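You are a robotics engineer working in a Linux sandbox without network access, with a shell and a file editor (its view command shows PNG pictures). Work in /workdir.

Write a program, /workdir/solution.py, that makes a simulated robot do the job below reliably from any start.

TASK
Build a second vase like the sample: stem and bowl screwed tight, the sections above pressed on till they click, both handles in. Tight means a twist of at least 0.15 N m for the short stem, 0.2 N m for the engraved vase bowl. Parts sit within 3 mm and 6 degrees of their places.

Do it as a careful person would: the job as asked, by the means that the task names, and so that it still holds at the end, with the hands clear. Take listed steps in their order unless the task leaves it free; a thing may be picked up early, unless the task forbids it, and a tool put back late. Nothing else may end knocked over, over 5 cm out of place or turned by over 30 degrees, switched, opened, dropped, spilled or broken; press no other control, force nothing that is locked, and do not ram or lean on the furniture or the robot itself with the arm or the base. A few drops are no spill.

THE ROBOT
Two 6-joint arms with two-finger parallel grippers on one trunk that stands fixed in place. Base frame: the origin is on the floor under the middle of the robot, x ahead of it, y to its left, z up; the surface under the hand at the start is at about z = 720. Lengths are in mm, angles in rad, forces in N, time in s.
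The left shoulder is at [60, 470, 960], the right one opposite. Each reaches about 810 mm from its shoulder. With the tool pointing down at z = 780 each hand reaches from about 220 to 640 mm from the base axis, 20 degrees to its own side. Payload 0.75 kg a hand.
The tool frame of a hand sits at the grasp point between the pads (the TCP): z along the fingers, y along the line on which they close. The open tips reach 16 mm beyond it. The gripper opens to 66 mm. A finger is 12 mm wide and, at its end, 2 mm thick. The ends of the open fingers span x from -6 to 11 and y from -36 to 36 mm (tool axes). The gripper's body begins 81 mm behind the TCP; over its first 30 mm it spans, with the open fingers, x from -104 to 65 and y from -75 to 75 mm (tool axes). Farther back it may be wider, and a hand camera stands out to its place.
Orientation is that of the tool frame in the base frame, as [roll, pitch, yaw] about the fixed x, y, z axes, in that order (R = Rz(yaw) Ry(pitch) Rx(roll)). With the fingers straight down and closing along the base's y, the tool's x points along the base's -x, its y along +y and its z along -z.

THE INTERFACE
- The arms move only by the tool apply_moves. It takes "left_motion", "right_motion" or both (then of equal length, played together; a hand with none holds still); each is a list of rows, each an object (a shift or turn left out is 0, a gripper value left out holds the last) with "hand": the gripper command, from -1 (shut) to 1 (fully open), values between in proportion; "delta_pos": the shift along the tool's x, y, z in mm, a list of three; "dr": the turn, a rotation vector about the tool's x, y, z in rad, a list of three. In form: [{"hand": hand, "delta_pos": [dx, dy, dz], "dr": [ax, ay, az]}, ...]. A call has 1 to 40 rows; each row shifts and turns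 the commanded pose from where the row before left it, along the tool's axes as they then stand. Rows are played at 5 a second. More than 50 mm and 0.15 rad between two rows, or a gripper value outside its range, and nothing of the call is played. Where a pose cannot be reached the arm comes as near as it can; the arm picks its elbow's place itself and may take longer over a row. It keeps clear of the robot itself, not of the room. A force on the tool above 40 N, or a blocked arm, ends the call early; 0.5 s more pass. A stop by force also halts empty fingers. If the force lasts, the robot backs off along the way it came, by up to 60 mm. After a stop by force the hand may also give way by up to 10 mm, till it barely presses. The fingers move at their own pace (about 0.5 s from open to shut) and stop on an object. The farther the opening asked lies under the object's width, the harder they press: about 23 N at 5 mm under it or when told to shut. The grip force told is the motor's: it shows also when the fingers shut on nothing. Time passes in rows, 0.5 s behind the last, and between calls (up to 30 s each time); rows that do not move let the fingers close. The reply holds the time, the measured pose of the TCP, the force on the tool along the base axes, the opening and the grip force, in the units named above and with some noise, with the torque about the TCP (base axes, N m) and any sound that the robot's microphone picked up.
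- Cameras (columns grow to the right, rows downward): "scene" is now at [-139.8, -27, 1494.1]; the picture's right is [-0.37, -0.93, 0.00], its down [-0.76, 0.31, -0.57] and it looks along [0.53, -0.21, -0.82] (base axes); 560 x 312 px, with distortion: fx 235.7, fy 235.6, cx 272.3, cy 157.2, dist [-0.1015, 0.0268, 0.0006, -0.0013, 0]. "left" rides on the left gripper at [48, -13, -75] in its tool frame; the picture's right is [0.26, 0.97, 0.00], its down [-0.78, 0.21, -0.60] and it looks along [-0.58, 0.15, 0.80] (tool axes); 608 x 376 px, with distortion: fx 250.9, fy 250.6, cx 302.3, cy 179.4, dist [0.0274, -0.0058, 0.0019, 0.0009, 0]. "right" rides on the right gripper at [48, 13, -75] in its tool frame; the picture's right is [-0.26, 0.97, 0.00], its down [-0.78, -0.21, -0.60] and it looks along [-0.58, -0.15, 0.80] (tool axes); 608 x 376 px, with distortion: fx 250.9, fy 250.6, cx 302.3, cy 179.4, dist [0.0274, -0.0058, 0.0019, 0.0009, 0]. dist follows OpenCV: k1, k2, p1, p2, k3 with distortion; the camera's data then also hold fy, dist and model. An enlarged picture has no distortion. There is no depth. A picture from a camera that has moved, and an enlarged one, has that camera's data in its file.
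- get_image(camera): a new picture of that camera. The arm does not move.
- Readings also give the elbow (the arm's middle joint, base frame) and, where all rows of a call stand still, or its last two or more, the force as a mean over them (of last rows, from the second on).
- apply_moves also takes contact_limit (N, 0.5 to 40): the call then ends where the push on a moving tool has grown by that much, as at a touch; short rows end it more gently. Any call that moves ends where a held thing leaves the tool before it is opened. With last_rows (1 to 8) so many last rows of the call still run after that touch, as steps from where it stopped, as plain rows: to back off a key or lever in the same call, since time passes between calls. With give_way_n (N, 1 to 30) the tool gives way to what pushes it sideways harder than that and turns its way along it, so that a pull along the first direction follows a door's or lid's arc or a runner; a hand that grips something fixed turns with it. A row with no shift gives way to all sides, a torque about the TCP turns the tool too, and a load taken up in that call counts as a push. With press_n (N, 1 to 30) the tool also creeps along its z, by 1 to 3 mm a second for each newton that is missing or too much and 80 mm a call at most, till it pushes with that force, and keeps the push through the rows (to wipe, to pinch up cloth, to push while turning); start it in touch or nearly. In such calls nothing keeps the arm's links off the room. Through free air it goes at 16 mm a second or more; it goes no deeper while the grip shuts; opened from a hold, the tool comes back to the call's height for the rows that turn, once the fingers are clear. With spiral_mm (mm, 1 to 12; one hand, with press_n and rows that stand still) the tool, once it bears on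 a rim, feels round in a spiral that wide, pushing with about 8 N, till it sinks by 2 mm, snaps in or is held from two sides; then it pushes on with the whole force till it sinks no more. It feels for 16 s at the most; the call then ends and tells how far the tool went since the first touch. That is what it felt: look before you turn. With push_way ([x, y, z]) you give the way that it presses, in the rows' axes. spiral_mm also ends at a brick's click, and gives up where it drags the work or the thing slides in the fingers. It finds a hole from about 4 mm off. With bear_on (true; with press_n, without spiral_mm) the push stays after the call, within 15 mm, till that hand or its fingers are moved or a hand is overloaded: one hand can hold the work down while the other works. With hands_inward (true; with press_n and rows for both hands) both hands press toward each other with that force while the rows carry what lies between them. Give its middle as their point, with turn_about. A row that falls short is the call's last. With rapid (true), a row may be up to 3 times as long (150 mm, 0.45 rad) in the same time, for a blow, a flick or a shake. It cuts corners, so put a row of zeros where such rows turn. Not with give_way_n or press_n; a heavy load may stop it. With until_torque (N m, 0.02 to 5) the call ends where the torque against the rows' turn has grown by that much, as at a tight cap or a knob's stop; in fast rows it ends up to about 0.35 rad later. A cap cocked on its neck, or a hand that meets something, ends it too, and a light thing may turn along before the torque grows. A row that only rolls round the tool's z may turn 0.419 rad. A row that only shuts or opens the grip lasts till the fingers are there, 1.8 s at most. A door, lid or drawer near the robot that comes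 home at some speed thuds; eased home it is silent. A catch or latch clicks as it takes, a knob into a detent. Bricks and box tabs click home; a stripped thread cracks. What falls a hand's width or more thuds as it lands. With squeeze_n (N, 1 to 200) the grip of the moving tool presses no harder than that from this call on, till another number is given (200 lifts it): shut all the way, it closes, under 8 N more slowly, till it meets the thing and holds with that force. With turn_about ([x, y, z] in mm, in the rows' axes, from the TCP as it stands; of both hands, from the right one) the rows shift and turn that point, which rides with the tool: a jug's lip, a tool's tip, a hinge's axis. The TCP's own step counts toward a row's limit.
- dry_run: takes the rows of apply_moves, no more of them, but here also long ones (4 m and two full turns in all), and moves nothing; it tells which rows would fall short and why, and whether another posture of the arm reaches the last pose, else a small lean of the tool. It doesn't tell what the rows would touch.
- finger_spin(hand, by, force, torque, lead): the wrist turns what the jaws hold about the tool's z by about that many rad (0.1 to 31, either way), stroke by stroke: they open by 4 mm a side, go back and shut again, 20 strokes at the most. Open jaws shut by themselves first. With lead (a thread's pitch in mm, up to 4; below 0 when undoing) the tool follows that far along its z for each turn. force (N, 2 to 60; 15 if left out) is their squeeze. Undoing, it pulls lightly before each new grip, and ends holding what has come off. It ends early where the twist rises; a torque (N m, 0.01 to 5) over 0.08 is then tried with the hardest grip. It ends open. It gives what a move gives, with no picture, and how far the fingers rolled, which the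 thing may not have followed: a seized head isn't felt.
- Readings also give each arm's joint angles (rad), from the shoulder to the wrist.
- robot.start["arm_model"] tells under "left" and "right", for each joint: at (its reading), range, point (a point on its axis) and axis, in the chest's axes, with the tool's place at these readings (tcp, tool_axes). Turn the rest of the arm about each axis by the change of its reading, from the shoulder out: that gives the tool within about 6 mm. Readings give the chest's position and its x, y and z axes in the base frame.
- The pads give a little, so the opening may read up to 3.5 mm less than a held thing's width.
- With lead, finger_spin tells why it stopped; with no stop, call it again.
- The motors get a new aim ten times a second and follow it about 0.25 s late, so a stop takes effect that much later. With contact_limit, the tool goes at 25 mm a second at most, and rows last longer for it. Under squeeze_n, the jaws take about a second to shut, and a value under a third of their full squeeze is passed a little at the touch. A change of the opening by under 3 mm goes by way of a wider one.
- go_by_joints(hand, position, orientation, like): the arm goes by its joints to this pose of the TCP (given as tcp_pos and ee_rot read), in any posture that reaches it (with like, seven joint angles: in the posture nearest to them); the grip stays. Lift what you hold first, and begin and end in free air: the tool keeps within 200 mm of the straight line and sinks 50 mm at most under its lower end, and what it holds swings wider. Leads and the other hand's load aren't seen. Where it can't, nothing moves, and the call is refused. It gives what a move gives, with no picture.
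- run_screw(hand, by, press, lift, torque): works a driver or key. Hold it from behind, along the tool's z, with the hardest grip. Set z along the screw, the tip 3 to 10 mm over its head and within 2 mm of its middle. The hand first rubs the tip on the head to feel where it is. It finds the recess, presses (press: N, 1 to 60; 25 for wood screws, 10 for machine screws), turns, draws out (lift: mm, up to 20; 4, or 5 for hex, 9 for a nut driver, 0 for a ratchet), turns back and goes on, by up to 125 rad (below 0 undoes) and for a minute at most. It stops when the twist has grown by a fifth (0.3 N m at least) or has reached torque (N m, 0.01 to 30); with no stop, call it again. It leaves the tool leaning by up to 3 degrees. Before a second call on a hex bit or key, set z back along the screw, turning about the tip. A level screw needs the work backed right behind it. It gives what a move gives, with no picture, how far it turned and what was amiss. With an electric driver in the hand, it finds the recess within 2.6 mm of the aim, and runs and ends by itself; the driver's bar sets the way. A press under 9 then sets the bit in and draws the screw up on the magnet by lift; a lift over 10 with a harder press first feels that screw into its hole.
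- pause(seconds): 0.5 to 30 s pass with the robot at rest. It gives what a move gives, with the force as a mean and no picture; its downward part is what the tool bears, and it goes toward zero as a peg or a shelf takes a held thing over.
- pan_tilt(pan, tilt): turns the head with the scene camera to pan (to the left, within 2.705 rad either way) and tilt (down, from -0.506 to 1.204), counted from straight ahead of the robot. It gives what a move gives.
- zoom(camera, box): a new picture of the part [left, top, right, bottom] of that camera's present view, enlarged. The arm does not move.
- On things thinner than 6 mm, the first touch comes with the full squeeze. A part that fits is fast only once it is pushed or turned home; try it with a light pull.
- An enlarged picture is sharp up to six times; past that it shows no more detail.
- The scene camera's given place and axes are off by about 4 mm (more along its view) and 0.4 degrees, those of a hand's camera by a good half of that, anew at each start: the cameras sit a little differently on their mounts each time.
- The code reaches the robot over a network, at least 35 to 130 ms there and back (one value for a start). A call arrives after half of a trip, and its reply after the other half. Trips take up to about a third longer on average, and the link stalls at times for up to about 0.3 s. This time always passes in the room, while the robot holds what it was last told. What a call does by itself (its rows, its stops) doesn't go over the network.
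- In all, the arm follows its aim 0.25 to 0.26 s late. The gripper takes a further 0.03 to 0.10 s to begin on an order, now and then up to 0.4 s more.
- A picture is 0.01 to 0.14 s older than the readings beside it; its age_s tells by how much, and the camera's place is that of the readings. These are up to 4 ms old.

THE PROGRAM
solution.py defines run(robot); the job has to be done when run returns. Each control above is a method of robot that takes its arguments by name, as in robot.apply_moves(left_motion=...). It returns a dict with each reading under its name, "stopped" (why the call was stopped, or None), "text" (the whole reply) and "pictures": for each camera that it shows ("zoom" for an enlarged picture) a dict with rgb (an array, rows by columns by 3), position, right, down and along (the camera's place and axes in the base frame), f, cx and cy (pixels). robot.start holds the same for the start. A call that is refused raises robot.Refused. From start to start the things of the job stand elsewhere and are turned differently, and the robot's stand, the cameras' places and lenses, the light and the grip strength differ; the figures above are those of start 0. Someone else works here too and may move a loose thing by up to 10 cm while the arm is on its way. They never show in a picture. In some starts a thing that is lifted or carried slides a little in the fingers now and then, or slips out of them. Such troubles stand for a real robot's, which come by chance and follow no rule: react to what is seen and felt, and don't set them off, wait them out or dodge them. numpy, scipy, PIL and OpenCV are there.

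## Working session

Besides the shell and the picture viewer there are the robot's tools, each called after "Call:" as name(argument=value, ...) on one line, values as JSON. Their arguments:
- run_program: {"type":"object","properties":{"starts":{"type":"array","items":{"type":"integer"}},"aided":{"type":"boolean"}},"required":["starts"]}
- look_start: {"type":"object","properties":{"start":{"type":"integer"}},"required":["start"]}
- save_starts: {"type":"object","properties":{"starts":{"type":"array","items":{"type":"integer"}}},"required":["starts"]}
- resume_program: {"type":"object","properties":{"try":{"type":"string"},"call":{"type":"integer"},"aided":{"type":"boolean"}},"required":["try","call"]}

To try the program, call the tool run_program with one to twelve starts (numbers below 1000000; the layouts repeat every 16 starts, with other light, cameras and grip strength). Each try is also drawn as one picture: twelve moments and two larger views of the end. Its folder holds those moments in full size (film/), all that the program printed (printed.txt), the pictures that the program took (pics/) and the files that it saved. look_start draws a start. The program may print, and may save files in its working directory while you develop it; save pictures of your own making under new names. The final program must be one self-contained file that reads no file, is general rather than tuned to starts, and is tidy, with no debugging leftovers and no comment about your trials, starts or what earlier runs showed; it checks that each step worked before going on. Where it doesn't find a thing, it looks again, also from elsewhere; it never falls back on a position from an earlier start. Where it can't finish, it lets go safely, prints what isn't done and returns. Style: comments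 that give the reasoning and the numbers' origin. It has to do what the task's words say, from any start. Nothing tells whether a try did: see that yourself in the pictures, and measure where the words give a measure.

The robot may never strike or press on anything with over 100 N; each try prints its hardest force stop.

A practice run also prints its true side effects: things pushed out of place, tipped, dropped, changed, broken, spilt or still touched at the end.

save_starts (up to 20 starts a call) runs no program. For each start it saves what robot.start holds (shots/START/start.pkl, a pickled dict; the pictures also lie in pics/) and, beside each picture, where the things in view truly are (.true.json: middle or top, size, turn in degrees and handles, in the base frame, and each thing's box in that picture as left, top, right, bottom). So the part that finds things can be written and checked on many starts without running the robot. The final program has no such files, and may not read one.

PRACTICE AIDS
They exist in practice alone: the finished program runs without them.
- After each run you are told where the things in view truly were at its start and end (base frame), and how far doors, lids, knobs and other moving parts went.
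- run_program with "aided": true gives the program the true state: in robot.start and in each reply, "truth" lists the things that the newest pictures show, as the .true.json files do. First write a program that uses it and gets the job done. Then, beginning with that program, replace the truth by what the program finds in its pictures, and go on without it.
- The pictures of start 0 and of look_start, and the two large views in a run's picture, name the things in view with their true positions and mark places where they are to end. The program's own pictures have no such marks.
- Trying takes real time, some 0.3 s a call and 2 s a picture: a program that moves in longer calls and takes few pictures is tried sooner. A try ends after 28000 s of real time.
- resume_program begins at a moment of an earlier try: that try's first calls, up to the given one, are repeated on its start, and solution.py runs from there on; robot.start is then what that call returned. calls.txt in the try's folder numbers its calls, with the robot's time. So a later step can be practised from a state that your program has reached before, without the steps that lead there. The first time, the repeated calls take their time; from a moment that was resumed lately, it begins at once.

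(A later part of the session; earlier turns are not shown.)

```bash
cd /workdir && cat src/e_arm.py
```

```text
# ---------------------------------------------------------------- arms

JOINTS = [0, 1, 3, 4, 5, 6]     # the third of the seven readings is no joint
OPEN = 66.0
FULL = 200      # the squeeze that stands for no limit
# A joint comes to rest at its command + SAG - PLAY after rising and at + SAG + PLAY after
# falling (rad; friction and gravity, measured with steps in free air). Every move refines both.
SAG = 0.001 * vec(0, 18, 9, -0.5, 0.5, 0)
PLAY = 0.001 * vec(5.5, 12.5, 7.5, 2.5, 2.5, 5.5)
SCATTER = 0.001 * vec(1.3, 1.5, 2.2, 2.5, 3.5, 3.0)     # of that rest, from move to move
STIFFNESS = 1000 * vec(43, 265, 227, 10, 37, 10.4)     # N mm per rad that a joint is held off its command
# Balls (centre in the tool frame, radius) that cover the hand: rail, housing, camera, wrist.
HAND_BALLS = np.array([(0, y, -106, 33) for y in (-52, -18, 18, 52)] + [
    (-78, 0, -108, 35), (-42, 0, -122, 25), (51, 0, -79, 25), (0, 0, -152, 35), (0, 0, -200, 42)], float)
# The same for one finger, with y counted outward from its pad.
FINGER_BALLS = np.array([(3.5, 1, 11, 7), (2, 4, -1, 10), (-6, 9, -14, 10), (8, 9, -14, 10), (-9, 13, -30, 13), (9, 13, -30, 13),
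                         (-9, 17, -54, 18), (17, 17, -52, 18)], float)
PAD, TIP = 3.5, 16.0            # the middle of the pads (tool x) and their tips (tool z)
SWEEP = vec(550, 550, 450, 200, 200, 110)       # how far each joint moves the hand, in mm per rad


class Trouble(Exception):
    """A step that went wrong."""


class Chain:
    """The kinematics of one arm, from the robot's own model."""

    def __init__(self, start, hand):
        model = start['arm_model'][hand]
        chest = frame(start['chest position'], Rotation.from_matrix(np.transpose(start['chest axes'])).as_matrix())
        self.at, self.range = np.array(model['at'])[JOINTS], np.array(model['range'])[JOINTS]
        self.points = apply(chest, np.array(model['point'])[JOINTS])
        self.axes = unit(np.array(model['axis'])[JOINTS] @ chest[:3, :3].T)
        self.tool = chest @ frame(model['tcp'], Rotation.from_matrix(np.transpose(model['tool_axes'])).as_matrix())
        self.shoulder = self.points[1]
        self.upper, self.fore = norm(self.points[2] - self.points[1]), norm(self.points[4] - self.points[2])
        self.wrist = norm(self.tool[:3, 3] - self.points[4])

    def links(self, q):
        """The tool's pose and each joint's point and axis, for one posture or a stack of them."""
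        q = np.asarray(q)
        turns = Rotation.from_rotvec(((q - self.at)[..., None] * self.axes).reshape(-1, 3)).as_matrix().reshape(*q.shape, 3, 3)
        R, t = np.broadcast_to(np.eye(3), q.shape[:-1] + (3, 3)), np.zeros(q.shape[:-1] + (3,))
        points, axes = np.empty(q.shape + (3,)), np.empty(q.shape + (3,))
        for i in range(6):
            points[..., i, :], axes[..., i, :] = R @ self.points[i] + t, R @ self.axes[i]
            R = R @ turns[..., i, :, :]
            t = points[..., i, :] - R @ self.points[i]
        T = np.zeros(q.shape[:-1] + (4, 4))
        T[..., :3, :3], T[..., :3, 3], T[..., 3, 3] = R, t, 1
        return T @ self.tool, points, axes

    def pose(self, q):
        return self.links(q)[0]

    def jacobian(self, q, point=None):
        T, points, axes = self.links(q)
        arms = (T[..., None, :3, 3] if point is None else point) - points
        return T, np.swapaxes(np.concatenate([np.cross(axes, arms), axes], -1), -1, -2)

    def solve(self, poses, guesses):
        """The postures for a stack of poses, by Newton's method; NaN where it fails."""
        q, scale = np.array(guesses, float), vec(1, 1, 1, 200, 200, 200)
        busy = np.flatnonzero(np.isfinite(q).all(1))
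        for _ in range(16):
            if len(busy) == 0:
                break
            now, J = self.jacobian(q[busy])
            error, J = difference(poses[busy], now) * scale, J * scale[:, None]
            step = np.linalg.solve(J.swapaxes(1, 2) @ J + 1e-3 * np.eye(6), J.swapaxes(1, 2) @ error[..., None])[..., 0]
            q[busy] += step * 0.5 / np.maximum(np.abs(step).max(1, keepdims=True), 0.5)
            busy = busy[np.abs(error).max(1) > 0.1]
        q[busy] = np.nan
        return q

    def guess(self, poses):
        """Elbow-up postures near a stack of poses; NaN beyond the arm's length."""
        wrist = poses[:, :3, 3] - self.wrist * poses[:, :3, 2] - self.shoulder
        stretch = np.linalg.norm(wrist, axis=1) / (self.upper + self.fore)
        half = np.arccos(np.minimum(stretch, 1))
        slope = np.arctan2(np.hypot(wrist[:, 0], wrist[:, 1]), wrist[:, 2])
        crank = 0.197       # the elbow sits 60 mm ahead of the 300 mm upper arm
        q = np.c_[heading(wrist), slope - half - crank, 2 * half + crank, np.zeros((len(poses), 3))]
        hand = self.axes[0][2] * vec(1, 0, 0, 1, 0, 1) + vec(0, 1, 1, 0, 1, 0)      # the left arm is the right one's mirror image
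        q[:, 3:] = Rotation.from_matrix(self.pose(q * hand)[:, :3, :3].swapaxes(1, 2) @ poses[:, :3, :3]).as_euler('ZYZ')
        return np.where(stretch[:, None] < 0.997, q * hand, np.nan)


def distance(balls, posts):
    """From each ball (centre, radius) to the nearest of the posts (x, y, radius, top); below 0 inside."""
    posts = np.reshape(posts, (-1, 4))
    side = np.hypot(balls[..., 0:1] - posts[:, 0], balls[..., 1:2] - posts[:, 1]) - posts[:, 2]
    above = balls[..., 2:3] - posts[:, 3]
    return np.where((side > 0) & (above > 0), np.hypot(side, above), np.maximum(side, above)).min(-1) - balls[..., 3]


def between_balls(first, second):
    """The least distance between two sets of balls, or between two stacks of sets."""
    first, second = first[..., :, None, :], second[..., None, :, :]
    return (np.linalg.norm(first[..., :3] - second[..., :3], axis=-1) - first[..., 3] - second[..., 3]).min((-1, -2))


def hand_balls(gap):
    return np.vstack([(FINGER_BALLS + [0, gap / 2, 0, 0]) * [1, side, 1, 1] for side in (1, -1)] + [HAND_BALLS])


def paced(path, step):
    """Postures along a path (its start left out) that are about `step` mm apart, and closer at both ends."""
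    run = np.r_[0, np.cumsum(np.abs(np.diff(path, axis=0)) @ SWEEP)]
    part = np.linspace(0, 1, int(0.7 * run[-1] / step) + 4)[1:]
    eased = run[-1] * (0.5 * part + 0.5 * np.sin(part * math.pi / 2) ** 2)
    return np.transpose([np.interp(eased, run, joint) for joint in np.transpose(path)])


class Arm:
    """One arm: its calibration, and moves that allow for its soft, sticky joints."""

    def __init__(self, cell, hand):
        self.cell, self.hand = cell, hand
        start = cell.robot.start
        self.chain = Chain(start, hand)
        self.offsets, self.base = np.zeros(6), np.zeros(3)      # true = read + offsets, then shifted by base
        self.sightings = []
        self.friction = np.c_[SAG, PLAY]
        self.doubt = np.array([np.diag([sag, 0.2 * play]) ** 2 for sag, play in zip(0.001 + 0.25 * np.abs(SAG), PLAY)])
        self.held, self.hold, self.width = None, None, 0.0      # the Thing in the fingers, its pose in the tool frame, the gap
        self.way = None                                         # in which the big joints last went while settling
        self.take(start)
        self.aim, self.command = self.q.copy(), self.chain.pose(self.q)
        self.mount = self.first_mount = inverse(self.command) @ View(start['pictures'][hand]).pose

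    def take(self, reply):
        def value(name):
            return reply[f'{self.hand}_{name}']
        read = frame(value('tcp_pos'), Rotation.from_euler('xyz', value('ee_rot')).as_matrix())
        # Joints are read in steps of 0.1 degree, the TCP to 0.1 mm: together they tell more than either.
        q = np.array(value('joint angles'))[JOINTS]
        T, J = self.chain.jacobian(q)
        weight = vec(0.15, 0.15, 0.15, 0.002, 0.002, 0.002) ** -2.0
        self.q = q + np.linalg.solve(J.T @ (J * weight[:, None]) + np.eye(6) / 0.0006 ** 2, J.T @ (weight * difference(read, T)))
        self.gap, self.shut, self.torque = value('finger_gap'), value('grasp_force') > 3, np.array(value('ft_torque'))
        if self.held is not None:
            self.held.pose = self.tool @ self.hold

    # -- where the tool truly is

    def tool_at(self, q):
        return frame(self.base) @ self.chain.pose(np.asarray(q) + self.offsets)

    @property
    def tool(self):
        return self.tool_at(self.q)

    def postures(self, poses, near=None, loosely=False):
        """The joint readings that put the tool truly at the poses; NaN if out of reach or near a singular posture.

        Plans keep a reserve, which the corrections on the spot (loosely) may use up.
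        """
        stack = frame(-self.base) @ np.reshape(poses, (-1, 4, 4))
        q = self.chain.solve(stack, self.chain.guess(stack) if near is None else [near + self.offsets] * len(stack)) - self.offsets
        reserve, sideways = (0.04, 3.1) if loosely else (0.14, 1.6)
        low = np.maximum(self.chain.range[:, 0], [-3.1, -3.1, 0.22 + reserve, -sideways, 0.16, -3.1]) + reserve
        high = np.minimum(self.chain.range[:, 1], [3.1, 3.1, 2.7, sideways, 3.1, 3.1]) - reserve
        return np.where(((q > low) & (q < high)).all(1, keepdims=True), q, np.nan).reshape(*np.shape(poses)[:-2], 6)

    def reach(self, poses, near=None):
        """The postures for poses that the arm is about to take."""
        q = self.postures(poses, near, loosely=True)
        if np.isnan(q).any():
            raise Trouble(f'the {self.hand} arm cannot reach its place')
        return q

    def learn(self):
        """Fits joint offsets, base and mount to the sightings: (posture, the hand camera's true pose, its covariance)."""
        prior = np.diag(vec(0.02, 0.02, 0.03, 0.06, 0.06, 0.08, 6, 6, 4, 0.5, 0.5, 0.4, 0.003, 0.003, 0.003) ** -2.0)
        x = np.r_[self.offsets, self.base, difference(self.mount, self.first_mount)]
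        for _ in range(4):
            normal, right = prior.copy(), -prior @ x
            for q, seen, cov in self.sightings:
                tool = self.chain.pose(q + x[:6])
                expected = tool @ twist(x[9:], self.first_mount[:3, 3]) @ self.first_mount
                J = np.c_[self.chain.jacobian(q + x[:6], expected[:3, 3])[1], np.eye(6)[:, :3], np.kron(np.eye(2), tool[:3, :3])]
                error = difference(seen, shifted(expected, x[6:9]))
                weight = np.linalg.inv(2 * cov + spread(0.7, 0.002))
                weight /= max(1.0, error @ weight @ error / 20) if len(self.sightings) > 2 else 1.0
                normal += J.T @ weight @ J
                right += J.T @ weight @ error
            x = x + np.linalg.solve(normal, right)
        self.offsets, self.base = x[:6], x[6:9]
        self.mount = twist(x[9:], self.first_mount[:3, 3]) @ self.first_mount

    # -- keeping clear

    def cover(self, gap=None):
        """Balls in the tool frame that cover the fingers, the hand and what it holds."""
        load = [] if self.held is None else [placed(shape.balls, self.hold @ place) for shape, place in self.held.pieces]
        return np.vstack([hand_balls(self.gap if gap is None else gap), *load])

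    def balls(self, q, gap=None):
        """The same in the base frame (..., n, centre and radius), with those of the forearm."""
        T, points, _ = self.chain.links(np.asarray(q) + self.offsets)
        part = vec(0.2, 0.36, 0.55, 0.78, 1.0)[:, None]
        centres = points[..., 4:5, :] * (1 - part) + points[..., 2:3, :] * part
        forearm = np.concatenate([centres, np.broadcast_to(vec(52, 50, 35, 35, 50)[:, None], centres.shape[:-1] + (1,))], -1)
        return np.concatenate([placed(self.cover(gap), T), forearm], -2) + [*self.base, 0]

    def room(self, q, posts, gap=None, low=False):
        """The least distance to the posts and to the cell's floor; if `low`, only the hand's body keeps off the table."""
        balls = self.balls(q, gap)
        bottoms, first = balls[..., 2] - balls[..., 3], 2 * len(FINGER_BALLS)
        height = bottoms[..., first:first + len(HAND_BALLS)] - TABLE - 6 if low else bottoms - self.cell.floor
        return np.minimum(distance(balls, posts).min(-1), height.min(-1))

    def apart(self, q, others):
        """The least distance to the other arm in its postures, less 15 mm for the doubt in both."""
        return between_balls(self.balls(q), self.other.balls(others, OPEN).reshape(-1, 4)) - 15

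    def clearance(self, q, posts):
        return np.minimum(self.room(q, posts), self.apart(q, self.other.q))

    @property
    def other(self):
        return self.cell.arms['left' if self.hand == 'right' else 'right']

    def between(self, a, b, step=12.0):
        """Postures from a (left out) to b, straight in the joints and about `step` mm apart."""
        sweep = np.abs(b - a) @ SWEEP
        count = int(0.7 * sweep / step) + 1
        return a + (b - a) * (np.arange(1, count + 1) / count)[:, None]

    def route(self, goal, posts):
        """Postures that lead to the goal, well clear of everything; None if there is no way."""
        ends = self.clearance(np.array([self.q, goal]), posts)

        def free(a, b, margin):
            path = self.between(a, b, 20.0)
            # Near its two ends a route may be as close to things as those ends are.
            away = [np.abs(path - end) @ SWEEP for end in (self.q, goal)]
            need = np.minimum(margin, np.minimum(ends[0] - 2 + 0.12 * away[0], ends[1] - 2 + 0.12 * away[1]))
            return (self.clearance(path, posts) > need).all()

        random = np.random.default_rng(0)
        for margin in (35.0, 22.0):
            if free(self.q, goal, margin):
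                return [goal]
            vias = []
            for _ in range(260):
                # Vias lie round the direct way, mostly raised or drawn in toward the shoulder.
                via = self.q + (goal - self.q) * np.clip(random.uniform(-0.3, 1.3) + random.normal(0, 0.3, 6), 0, 1)
                via += random.uniform(0, 1) * (vec(0, -0.5, 0.3, 0, 0.1, 0) + random.normal(0, 1, 6) * vec(0.2, 0.3, 0.4, 0, 0.3, 0.3))
                if (via > self.chain.range[:, 0] + 0.1).all() and (via < self.chain.range[:, 1] - 0.1).all() \
                        and via[4] > 0.3 and 0.4 < via[2] < 2.6 and self.tool_at(via)[2, 2] < -0.6:
                    vias.append(via)
            vias.sort(key=lambda v: norm(v - self.q) + norm(v - goal))
            first, last = [], []
            for via in vias:
                if self.clearance(via, posts) < margin:
                    continue
                leaves, arrives = free(self.q, via, margin), free(via, goal, margin)
                if leaves and arrives:
                    return [via, goal]
                if leaves or arrives:
                    (first if leaves else last).append(via)
            for a, b in sorted(((a, b) for a in first[:14] for b in last[:14]), key=lambda pair: norm(pair[0] - pair[1])):
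                if free(a, b, margin):
                    return [a, b, goal]
        return None

    def skim(self, goal, posts):
        """Postures that carry the load to the goal low over the table, as one carries what may slip; None if there are none."""
        poses = self.tool_at(np.vstack([self.q, self.between(self.q, goal, 8.0)]))      # they give the hand's turn
        (start, end), posts = poses[[0, -1], :3, 3], np.array(posts)
        part, ends = np.linspace(0, 1, len(poses))[:, None], distance(self.balls([self.q, goal]), posts).min(-1)
        choices = []
        for bulge in (0, 40, -40, 80, -80):
            line = start + (end - start) * part + bulge * unit(np.cross(UP, end - start)) * np.sin(math.pi * part)
            if bulge and not self.cell.among_kit(line[len(line) // 2]):
                continue
            poses[:, :3, 3] = line
            balls, run = placed(self.cover(), poses), np.r_[0, np.cumsum(np.linalg.norm(np.diff(line[:, :2], axis=0), axis=1))]
            margin = np.clip(np.minimum(ends[0] + 0.3 * run, ends[1] + 0.3 * (run[-1] - run)) - 1, 2, 16)
            # Each ball passes over the posts that it comes near, and keeps off the table as it does at the ends.
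            side = np.maximum(np.hypot(balls[..., 0:1] - posts[:, 0], balls[..., 1:2] - posts[:, 1]) - posts[:, 2], 0)
            over = (balls[..., 3:] + margin[:, None, None]) ** 2 - side ** 2
            needed = np.where(over > 0, posts[:, 3] + np.sqrt(np.abs(over)), 0).max(-1)
            needed = np.maximum(needed, np.minimum(balls[[0, -1], :, 2].min(0), TABLE + 40 + balls[0, :, 3]))
            heights = line[:, 2] + (needed - balls[..., 2]).max(1)
            heights[[0, -1]] = np.maximum(heights[[0, -1]], line[[0, -1], 2])
            poses[:, 2, 3] = (heights - 1.5 * np.abs(run[:, None] - run)).max(1)        # no steeper than 3 in 2
            path = np.vstack([self.q, self.postures(poses, loosely=True), goal])
            steps = np.abs(np.diff(path, axis=0))
            if (steps[:, 3:] < 0.5).all() and (distance(self.balls(path[1:-1]), posts).min(-1) > margin - 2).all() \
                    and self.apart(path, self.other.q).min() > min(self.apart([self.q, goal], self.other.q).min() - 5, 15):
                choices.append((steps @ SWEEP @ (self.tool_at(path[1:])[:, 2, 3] - TABLE), path))
        return min(choices, key=lambda choice: choice[0])[1] if choices else None

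    # -- moving

    def play(self, poses, opening=None, **options):
        """Plays commanded poses as rows. The robot rounds rows to 0.1 mm and 0.01 degree, so they are rounded here."""
        rows = []
        for k, T in enumerate(poses):
            D = inverse(self.command) @ T
            shift, turn = D[:3, 3].round(1), np.radians(np.degrees(rotvec(D[:3, :3])).round(2))
            self.command = self.command @ frame(shift, rot(turn))
            rows.append({'delta_pos': shift.tolist(), 'dr': turn.tolist()})
            if (len(poses) - 1 - k) % 4 == 0:
                aim = self.chain.solve(self.command[None], [self.aim])[0]
                self.aim = np.where(np.isnan(aim), self.aim, aim)
        if opening is not None:
            rows[0]['hand'] = float(np.clip(2 * opening / OPEN - 1, -1, 1))
        for i in range(0, len(rows), 40):
            reply = self.cell.call('apply_moves', **{self.hand + '_motion': rows[i:i + 40]}, **options)
            lost = self.held is not None and (self.gap < 0.6 * self.width or 'left the tool' in reply['text'])
            if lost:
                self.cell.miss(self.held)
                self.held = None
            if reply['stopped'] or 'short by' in reply['text']:
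                self.resync()
                raise Trouble(f"the {self.hand} arm stopped: {reply['stopped'] or 'out of reach'}")
            if lost:
                raise Trouble(f'the {self.hand} hand lost its load')

    def shift(self, by, step=2.0):
        """Shifts the tool without turning the command: such rows scatter by 0.3 mm, rows that turn by 1 mm."""
        joints = np.linalg.solve(self.chain.jacobian(self.q + self.offsets)[1], np.r_[by, 0, 0, 0])
        by, count = self.chain.jacobian(self.q)[1][:3] @ joints, int(norm(by) / step) + 1
        self.play([shifted(self.command, by * k / count) for k in range(1, count + 1)])

    def send(self, aims, **options):
        """Plays commanded postures, split where a row would be too long."""
        poses, self.way = [self.command], None
        for before, aim in zip([self.aim] + list(aims), aims):
            D = inverse(poses[-1]) @ self.chain.pose(aim)
            count = int(max(norm(D[:3, 3]) / 42, norm(rotvec(D[:3, :3])) / 0.135)) + 1
            poses += list(self.chain.pose(before + (aim - before) * (np.arange(1, count + 1) / count)[:, None]))
        self.play(poses[1:], **options)

    def follow(self, path, **options):
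        """Takes the joints along a path of readings; each command leads its joint by the friction."""
        path = np.vstack([self.q, path])
        sag, play = self.friction.T
        slack, aims, run = np.clip(self.q - self.aim, sag - play, sag + play), [], np.zeros(6)
        for before, q in zip(path, path[1:]):
            way = np.sign(q - before) * (np.abs(q - before) > 1e-4)
            run = np.where(way * run < 0, 0, run) + way * np.abs(q - before)
            wanted = np.where(way != 0, sag - way * play, slack)
            if np.abs(wanted - slack).max() > 0.008:    # take up the play first, so that all joints start together
                aims.append(before - wanted)
            slack = wanted
            aims.append(q - slack)
        self.send(aims + aims[-1:], **options)
        self.note_friction(run, norm((path[-1] - path[0])[1:3]))

    def note_friction(self, run, distance):
        """A Kalman step for sag and play of each joint that has just run one way."""
        self.doubt[:, 0, 0] += (0.6 * SAG * distance) ** 2 + 0.0004 ** 2
        for joint in np.flatnonzero(np.abs(run) > 0.005):
            row, doubt = vec(1, -np.sign(run[joint])), self.doubt[joint]
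            gain = doubt @ row / (row @ doubt @ row + SCATTER[joint] ** 2)
            surprise = self.q[joint] - self.aim[joint] - row @ self.friction[joint]
            self.friction[joint] += gain * np.clip(surprise, -0.012, 0.012)
            self.doubt[joint] -= np.outer(gain, row @ doubt)

    def resync(self):
        """Sets the command anew where the arm stands: no reading tells it after a call that ended early."""
        T = self.chain.pose(self.q - self.friction[:, 0])
        position, angles = T[:3, 3].round(1), Rotation.from_matrix(T[:3, :3]).as_euler('xyz').round(3)
        self.command = frame(position, Rotation.from_euler('xyz', angles).as_matrix())
        self.aim, self.way = self.q - self.friction[:, 0], None
        with contextlib.suppress(self.cell.robot.Refused):
            self.cell.call('go_by_joints', hand=self.hand, position=position.tolist(), orientation=angles.tolist(),
                           like=np.insert(self.q, 2, 0).tolist())

    def travel(self, goal, posts, **options):
        """Goes round the posts to a posture. False if there is no way."""
        loaded = self.held is not None
        path = self.skim(goal, posts) if loaded and not self.cell.missing else None
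        if path is not None:
            self.follow(paced(path, 18), **options)
            return True
        if loaded and self.room(self.q, posts) < 0:
            self.rise(30)
        route = self.route(goal, posts)
        if route is not None:
            self.follow(np.vstack([paced(leg, 22 if loaded else 34) for leg in zip([self.q] + route, route)]), **options)
        return route is not None

    def glide(self, T, step=8.0, **options):
        """Goes straight to the pose T, by about `step` mm a row."""
        start = self.tool
        way = difference(T, start)
        count = int(max(norm(way[:3]), 150 * norm(way[3:])) / step) + 1
        self.follow(self.reach([twist(way * k / count, start[:3, 3]) @ start for k in range(1, count + 1)], self.q), **options)

    def rise(self, by, step=8.0):
        self.glide(shifted(self.tool, UP * by), step)

    def back_off(self, by=55):
        self.glide(self.tool @ frame([0, 0, -by]))

    def settle(self, T, point=(0, 0, 0), within=0.6):
        """Brings a point of the tool (tool frame) over its place at the pose T, ready to go on straight down.

        The joints come in slowly from the side on which they will go on, so that no play is left to take up.
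        Returns how far beside its place the point is.
        """
        q, goal = self.reach(T, self.q), apply(T, point)
        J = self.chain.jacobian(q + self.offsets)[1]
        joints = np.linalg.inv(J)[:3, :3]       # of the three big joints, per mm of shift
        way = np.sign(joints @ -UP) * [0, 1, 1] + [1, 0, 0]
        for size in (1.0, 1.5, 2.1, 2.1, None):     # a longer run-up leaves more room to steer
            if self.way is not None and self.creep(goal, point, within, joints) or size is None:
                return norm((goal - apply(self.tool, point))[:2])
            lead = way * vec(0.005, 0.007 * size, 0.014 * size)
            lead -= joints @ UP * max(5 * size + np.linalg.solve(joints, lead)[2], 0)       # it ends 5 mm high at least
            lead = np.r_[lead, np.linalg.solve(J[3:, 3:], -J[3:, :3] @ lead)]
            self.follow([q - (1 + k / 5 / size) * lead for k in range(5, -1, -1)])
            self.way = way.copy()

    def creep(self, goal, point, within, joints):
        """Takes the point to the goal in small steps, give or take 2 mm of height. False if the arm has to back up.

        Each step slips by about 0.5 mm more or less than told. Shoulder and elbow only go on the way they came,
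        which costs height; the first joint may turn back through its play.
        """
        for _ in range(10):
            error = goal - apply(self.tool, point)
            if error[2] > 1.2:
                return False
            if norm(error[:2]) < within and error[2] > -2.5:
                return True
            part = 0.8 if norm(error) < 4 else 0.55
            aside = part * error * [1, 1, 0]
            sink = max(*(-(joints @ aside) / (joints @ -UP))[1:], -part * error[2] - 1.2 * (part == 0.8))
            if sink + error[2] > 1.2 or norm(aside) > 6:
                return False
            turn = (joints @ aside)[0]
            if turn * self.way[0] < -0.0005:
                self.way[0] *= -1
                aside += np.linalg.solve(joints, vec(self.way[0] * 1.7 * self.friction[0, 1], 0, 0))
            self.shift(aside - UP * sink, 1.0)
        return False

    def lower(self, by, stride, steer=0.0):
        """Shifts straight down from a settled pose, `stride` mm to a call, and checks that nothing is in the way.

        steer: the slope with which it may make up for a sideways drift.
        """
        start, told = self.tool[:3, 3], 0.0
        rest = self.chain.jacobian(self.q)[1][:3, 0] * (self.q - self.aim)[0]      # unstrained, the first joint won't slip on
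        for _ in range(int(by / stride) + 4):
            gone = start - self.tool[:3, 3]
            step, aside = min(stride, 0.9 * (by - gone[2])), 0.8 * gone * [1, 1, 0]
            if step < 0.55:
                return
            self.shift(unit(aside) * min(norm(aside), steer * step) - UP * step + rest * (told == 0), max(stride / 4, 1.0))
            told += step
            sunk = start[2] - self.tool[2, 3]       # it lags by up to 3 mm in free air; each mm more takes about 2 N
            if told - sunk > 3.5 + 0.08 * told:
                if by - sunk > 2:
                    raise Trouble(f'something is in the way of the {self.hand} hand')
                return

    def touch_down(self):
        """Shifts down till the hand lags 3 mm behind, which takes about 6 N: its load stands."""
        start = self.tool[2, 3]
        for k in range(1, 8):
            self.shift(-UP * 2.5)
            if 2.5 * k - (start - self.tool[2, 3]) > 3:
                return
        raise Trouble(f'the {self.hand} hand does not meet the table')

    def close_on(self, thing, width, squeeze=FULL):
        """Shuts the fingers on a thing and checks that they stopped at its width."""
        self.play([self.command] * (4 if squeeze == FULL else 9), 0, squeeze_n=squeeze)
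        if not 0.6 * width < self.gap < width + 4.5:
            raise Trouble(f'the fingers stopped at {self.gap:.0f} mm instead of {width:.0f}')
        self.held, self.width = thing, self.gap
        self.carry(thing.pose)

    def carry(self, pose):
        """Notes the pose at which the load is now."""
        self.held.pose, self.hold = pose, inverse(self.tool) @ pose

    @property
    def askew(self):
        """Whether the load is held so far from its top that it cannot be stood on the table."""
        return self.hold[2, 2] > -0.45

    def let_go(self, opening):
        self.held = None
        self.play([self.command] * 4, min(opening, OPEN))

    def press(self, force, rows=2):
        """Presses down with what the hand holds, by commanding the soft joints beyond where they stand.

        Friction swallows about 5 N of the force.
        """
        J = self.chain.jacobian(self.q + self.offsets, self.held.place - self.base)[1]
        aim = self.q - self.friction[:, 0] - J[2] * force / STIFFNESS
        self.send([self.aim + (aim - self.aim) * min(k / rows, 1) for k in range(1, rows + 2)])

    def roll(self, angle):
        count = int(abs(angle) / 0.4) + 1
        self.play([self.command @ frame(R=rot([0, 0, angle * k / count])) for k in range(1, count + 1)])

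    def orbit(self, angle, sink=0.0):
        """Turns the hand about the line between the middles of its pads, while it sinks by so many mm."""
        count = int(abs(angle) / 0.14) + 1
        self.play([shifted(self.command @ twist(vec(0, 0, 0, 0, 0, angle * k / count), vec(PAD, 0, 0)), -UP * sink * k / count)
                   for k in range(1, count + 1)])
```

```bash
cd /workdir && cat src/f_cell.py
```

```text
# ---------------------------------------------------------------- the cell

WALL = 1e5      # a post this wide is a straight wall


class Cell:
    """The robot with its cameras, and what is known of the things on the table."""

    def __init__(self, robot):
        self.robot, self.arms, self.heard = robot, {}, ''
        self.lenses = {name: View(picture) for name, picture in robot.start['pictures'].items()}
        self.greys = {}                 # the table's colour in each camera
        self.head_error = np.eye(4)     # takes the head camera's told pose to its true one
        self.things = {}                # name: Thing. The new vase is the foot with more and more pieces.
        self.missing = dict(KIT)        # name: pieces, of what has yet to be found
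        self.outline = None             # the convex hull of the kit, once it has been surveyed
        self.vacated = []               # posts of parts that have been taken away: there is table
        self.random = np.random.default_rng(0)
        self.whim = 0.0                 # chance added to costs after a failure, so that another way is tried
        for hand in ('left', 'right'):
            self.arms[hand] = Arm(self, hand)
        self.left, self.right = self.arms.values()

    def call(self, name, **options):
        reply = getattr(self.robot, name)(**options)
        if 'left_tcp_pos' in reply:
            for arm in self.arms.values():
                arm.take(reply)
        self.heard += ''.join(line for line in reply['text'].splitlines() if 'heard' in line)
        return reply

    def look(self, camera, at=None, span=30.0):
        """A picture; with `at`, enlarged so that it reaches about `span` mm above and below that point."""
        lens, arm = self.lenses[camera], self.arms.get(camera)
        if arm is not None:
            lens.pose = arm.tool @ arm.mount
        if at is None:
            picture = self.call('get_image', camera=camera)['pictures'][camera]
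        else:
            half = np.clip(span * lens.scale(at) / lens.size[1], 1 / 12, 1 / 2) * lens.size
            middle = np.clip(lens.project(at), half, lens.size - half)
            corners = [int(round(v)) for v in (*(middle - half), *(middle + half))]
            picture = self.call('zoom', camera=camera, box=corners)['pictures']['zoom']
        if camera not in self.greys:    # each camera's first picture shows mostly table at its top
            self.greys[camera] = np.median(np.float32(picture['rgb'])[:120].reshape(-1, 3), axis=0)
        view = View(picture, None, self.greys[camera])
        view.pose = lens.pose = self.head_error @ view.pose if arm is None else lens.pose
        if arm is not None:
            view.fingers = [Body(fingers(arm.gap), inverse(arm.mount))]
        return view

    # -- what stands where

    def standing(self, *but):
        return [thing for name, thing in self.things.items()
                if name not in but and all(thing is not arm.held for arm in self.arms.values())]

    def scenery(self, *but):
        return [body for thing in self.standing(*but) for body in thing.bodies(drawn=False)]

    def posts(self, *but):
        """What the arms keep clear of: the things, the robot's plate, and the unknown tools behind the kit."""
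        back = max((thing.place[0] for thing in self.things.values()), default=WALL) + 170
        return [(PLATE_EDGE - WALL, 0, WALL, PLATE_TOP), (back + WALL, 0, WALL, TABLE + 150)] + [
            post for thing in self.standing(*but) for post in thing.posts()]

    @property
    def floor(self):
        """Hands stay above low clutter, and above anything that has not been found."""
        return TABLE + max([30] + [place[2, 3] + shape.height for pieces in self.missing.values() for shape, place in pieces])

    @property
    def complete(self):
        return set(self.missing) <= {'sign'}

    def among_kit(self, P):
        return (self.outline.equations @ [*P[:2], 1] < 0).all()

    def searched(self, P):
        """Whether a place is in reach, and not farther behind the kit than a thing is moved or rolls."""
        back = WALL if self.outline is None else self.outline.max_bound[0] + 110
        return PLATE_EDGE < P[0] < back and min(norm((P - arm.chain.shoulder)[:2]) for arm in self.arms.values()) < 780

    def miss(self, thing):
        """Notes that a thing has to be found again."""
        for name in [name for name, other in self.things.items() if other is thing]:
            self.missing[name] = self.things.pop(name).pieces

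    # -- going places

    def nearer(self, P):
        return min(self.arms.values(), key=lambda arm: norm(P - arm.chain.shoulder))

    def park(self, arm):
        """Takes the arm up and to its own side, out of the head's view of the table."""
        side = np.sign(arm.chain.shoulder[1])
        q = arm.reach(facing([280, 500 * side, 1080], 0.13 * side, 0.1))
        return np.abs(q - arm.q).max() < 0.05 or arm.travel(q, self.posts())

    def go(self, arm, T, then=(), **options):
        """Takes the tool to the pose T. The other arm gives way if it stands there or at the poses that follow."""
        postures = arm.reach([T, *then])
        busy = postures if arm.held is None else np.vstack([postures, arm.between(arm.q, postures[0])])     # loads make no detours
        if arm.apart(busy, arm.other.q).min() < 10 or not arm.travel(postures[0], self.posts(), **options):
            if not (self.park(arm.other) and arm.travel(postures[0], self.posts(), **options)):
                raise Trouble(f'the {arm.hand} arm finds no way')

    def visit(self, arm, targets, turn=None, lean=None):
        """Takes the hand to where its camera sees the most of some points on the table. False if there is no such place."""
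        choices, posts, plate = [], self.posts(), [Body(PLATE, np.eye(4))]
        for _ in range(90):
            P = self.random.choice(targets) + self.random.normal(0, 90, 3)
            P[2] = self.floor + self.random.uniform(100, 190)
            T = facing(P, heading(P - arm.chain.shoulder), self.random.uniform(-0.2, 0.7) if lean is None else lean,
                       self.random.uniform(-2.5, 2.5) if turn is None else turn)
            q = arm.postures(T)
            if q[2] < 2.4 and arm.clearance(q, posts) > 45:
                eye = apply(T, arm.mount[:3, 3])
                seen = (unit(targets - eye) @ T[:3, :3] @ unit(vec(-0.4, 0, 0.9)) > 0.92) & ~hidden(targets, eye, plate)
                choices.append((np.sum(seen / np.linalg.norm(targets - eye, axis=1)), q))
        choices.sort(key=lambda choice: -choice[0])
        return any(worth > 0 and arm.travel(q, posts, opening=OPEN) for worth, q in choices[:3])

    def watch(self, arm, P, busy):
        """Puts the arm's camera where it sees P from the side, clear of the other arm's postures `busy`."""
        posts, scenery = self.posts(), self.scenery('foot') + [Body(PLATE, np.eye(4))]
        ray = unit(vec(-0.42, 0.1 * np.sign(arm.chain.shoulder[1]), 0.9))     # passes between the open fingers
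        points = P + np.array([(x, y, z) for x, y in ((15, 0), (-15, 0), (0, 15), (0, -15)) for z in (-15, 0, 15)])

        def cost(q):
            if np.isnan(q[0]) or arm.room(q, posts, OPEN) < 15 or arm.apart(q, busy) < 25:
                return math.inf
            T = arm.tool_at(q)
            eye = apply(T, arm.mount[:3, 3])
            askew = norm(swing(P - eye, T[:3, :3] @ ray))
            return norm(P - eye) / 100 + 2 * abs(unit(eye - P)[2] - 0.15) + 4 * hidden(points, eye, scenery).mean() + 15 * askew ** 2

        choices = []
        for aside, slope, far in itertools.product((0, -0.2, 0.2, -0.4, 0.4), (0.15, 0.3, 0.45, 0.6), (240, 270, 300, 340, 390)):
            T = facing([0, 0, 0], heading(P - arm.chain.shoulder) + aside, math.pi / 2 - slope - 0.44)
            q = arm.postures(shifted(T, P - apply(T, arm.mount[:3, 3] + far * ray)))
            choices.append((cost(q) + 0.5 * abs(aside), q))
        choices.sort(key=lambda choice: choice[0])
        if choices[0][0] < math.inf and cost(arm.q) < choices[0][0] + 0.5:
            return True
        return any(price < math.inf and arm.apart(q, arm.other.q) > 10 and arm.travel(q, posts, opening=OPEN)
                   for price, q in choices[:6])

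    # -- finding things

    def overview(self):
        """Enlarged pictures from the head, of all the table that the arms can reach."""
        for arm in self.arms.values():
            self.park(arm)
        return [self.look('scene', vec(x, y, TABLE + 20), 150) for y in (380, 60, -260) for x in (330, 560)]

    def seek(self, views):
        """Looks for the missing things in some views."""
        for name, thing in search(views, self.missing, self.standing(), self.searched, self.outline is not None).items():
            self.things[name] = thing
            del self.missing[name]

    def confirm(self, name, views):
        """Fits a thing anew in the view that shows it best. If it is not there, it is missing from now on."""
        thing, others = self.things[name], self.scenery(name)
        if not thing.fallen:
            thing.stand(TABLE)
        view = best_view(views, thing, others)
        slide_onto(view, thing, others, 9)
        if pin_down(view, thing, others) < 0.5 * enough(thing):
            self.miss(thing)
        return name in self.things

    def tour(self, views):
        """Looks for what is missing with the hands' cameras, first where the given views could not see."""
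        points = np.array([(x, y, TABLE + 10) for x in range(200, 760, 40) for y in range(-480, 680, 40)], float)
        points = points[[self.searched(P) for P in points]]
        seen = np.any([view.shows(points) & ~hidden(points, view.eye, self.scenery() + view.screens) for view in views], axis=0)
        middle = np.mean([thing.place for thing in self.things.values()] or points, axis=0)
        points = points[np.argsort(np.linalg.norm(points - middle, axis=1) - 400 * ~seen)]
        for _ in range(16):
            arm = self.nearer(points[0])
            near = np.linalg.norm(points - points[0], axis=1) < 70
            self.park(arm.other)
            if self.visit(arm, points[near]):
                view = self.look(arm.hand)
                self.seek([view])
                if self.complete:
                    return
                near = view.shows(points, 40) & (view.depth(points) < 330) & ~hidden(points, view.eye, self.scenery() + view.screens)
            points = points[1:][~near[1:]]
            if len(points) == 0:
                break
        raise Trouble('cannot find: ' + ', '.join(self.missing))

    def examine(self, name):
        """Finds a part anew from close by, where it shows whether it stands or how it lies."""
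        thing = self.things[name]
        arm = self.nearer(thing.middle)
        self.park(arm.other)
        if self.visit(arm, thing.middle[None]):
            self.miss(thing)
            self.seek([self.look(arm.hand, thing.middle, 75)])

    def review(self):
        """Checks from the head that everything stands where it is thought to, and finds what doesn't."""
        views = self.overview()
        for name, thing in list(self.things.items()):
            others = self.scenery(name)
            if thing.fallen:
                self.miss(thing)
            elif exposure(best_view(views, thing, others), thing, others)[1] > 0.8:
                self.confirm(name, views)
        for find in (self.seek, self.tour):
            lost = [name for name in self.missing if PARTS.get(name) in RESTS]
            find(views)
            for name in lost:
                if name in self.things:
                    self.examine(name)
            if self.complete:
                return
        raise Trouble('cannot find: ' + ', '.join(self.missing))

    def survey(self):
        """Finds everything, and where the hands and their cameras truly are."""
        for arm in self.arms.values():
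            arm.resync()
        self.call('pan_tilt', pan=0.05, tilt=0.9)
        self.lenses['scene'] = View(self.call('get_image', camera='scene')['pictures']['scene'])
        views = self.overview()
        self.seek(views)
        if len(self.things) < 4:
            raise Trouble('the head does not see the kit')
        views += self.calibrate(views)
        self.seek(views)
        if not self.complete:
            self.tour(views)
        self.outline = ConvexHull([thing.place[:2] for thing in self.things.values()])

    # -- calibration

    def find_mount(self, arm, view):
        """The camera's place on the hand, from where it sees the open fingers."""
        view.pose, view.fingers = arm.first_mount, []
        # Here the world is the tool frame; the plate of the base frame lies far outside the picture.
        fit([(view, Mover(view.eye, 2.5, 0.003))], [Body(fingers(arm.gap), np.eye(4))], (5, 4, 3, 2, 1.5, 1, 0.7))
        arm.mount = arm.first_mount = view.pose
        view.pose, view.fingers = arm.tool @ arm.mount, [Body(fingers(arm.gap), inverse(arm.mount))]

    def resect(self, view, reaches):
        """Fits a camera's pose to the things. Returns its covariance, or None if too few edges agree."""
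        camera = Mover(view.eye, 10, 0.05)
        counts = fit([(view, camera)], [body for thing in self.standing() for body in thing.bodies()], reaches)
        return camera.cov if share(counts) > 0.4 and counts[:, 1].sum() > 80 else None

    def sight(self, arm, view):
        """Finds the hand camera's true pose in a view; the readings may be off by several degrees."""
        bodies, expected, best = [body for thing in self.standing() for body in thing.bodies()], view.pose, (-1, None)
        for roll in np.radians(np.arange(-8, 9, 2) if not arm.sightings else (-2, 0, 2)):
            view.pose = expected @ frame(R=rot([0, 0, roll]))
            shift, score = best_shift(view, bodies, bodies, 39 if len(arm.sightings) < 3 else 19)
            if score > best[0]:
                best = score, view.pose @ frame(R=rot([shift[1] / 280, -shift[0] / 280, 0]))
        view.pose = best[1]
        return self.resect(view, (10, 7, 5, 3, 2, 1.5))

    def calibrate(self, overview):
        """Sights the things from postures that differ in every joint, then fits things and cameras together."""
        places, shots = np.array([thing.place + 10 * UP for thing in self.standing('sign')]), []
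        for arm in self.arms.values():
            for k, (turn, lean) in enumerate(((0, 0.1), (1.2, 0.0), (-1.2, 0.3), (0, 0.5), (0.6, -0.1), (-0.6, 0.1)) * 2):
                if len(arm.sightings) < 6 and self.visit(arm, places, turn, lean):
                    view = self.look(arm.hand)
                    if not arm.sightings:
                        self.find_mount(arm, view)
                    cov = self.sight(arm, view)
                    if cov is not None:
                        shots.append((arm, arm.q, view))
                        arm.sightings.append((arm.q, view.pose, cov))
                        arm.learn()
            if len(arm.sightings) < 3:
                raise Trouble(f'the {arm.hand} camera does not recognise the kit')
            self.park(arm)
        head = Mover(overview[0].eye, 6, 0.01)
        movers = {thing: Mover(thing.middle, (8, 8, 0.01), (0, 0, 0.1)) for thing in self.standing()}
        fit([(view, head) for view in overview] + [(view, Mover(view.eye, 10, 0.05)) for _, _, view in shots],
            [body for thing, mover in movers.items() for body in thing.bodies(mover)], (3, 2, 1.2))
        self.head_error = head.motion
        for thing, mover in movers.items():
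            thing.pose = mover.motion @ thing.pose
        for arm in self.arms.values():
            refitted = [(q, view, self.resect(view, (1.2,))) for whose, q, view in shots if whose is arm]
            arm.sightings = [(q, view.pose, cov) for q, view, cov in refitted if cov is not None]
            arm.learn()
        return [view for _, _, view in shots]
```

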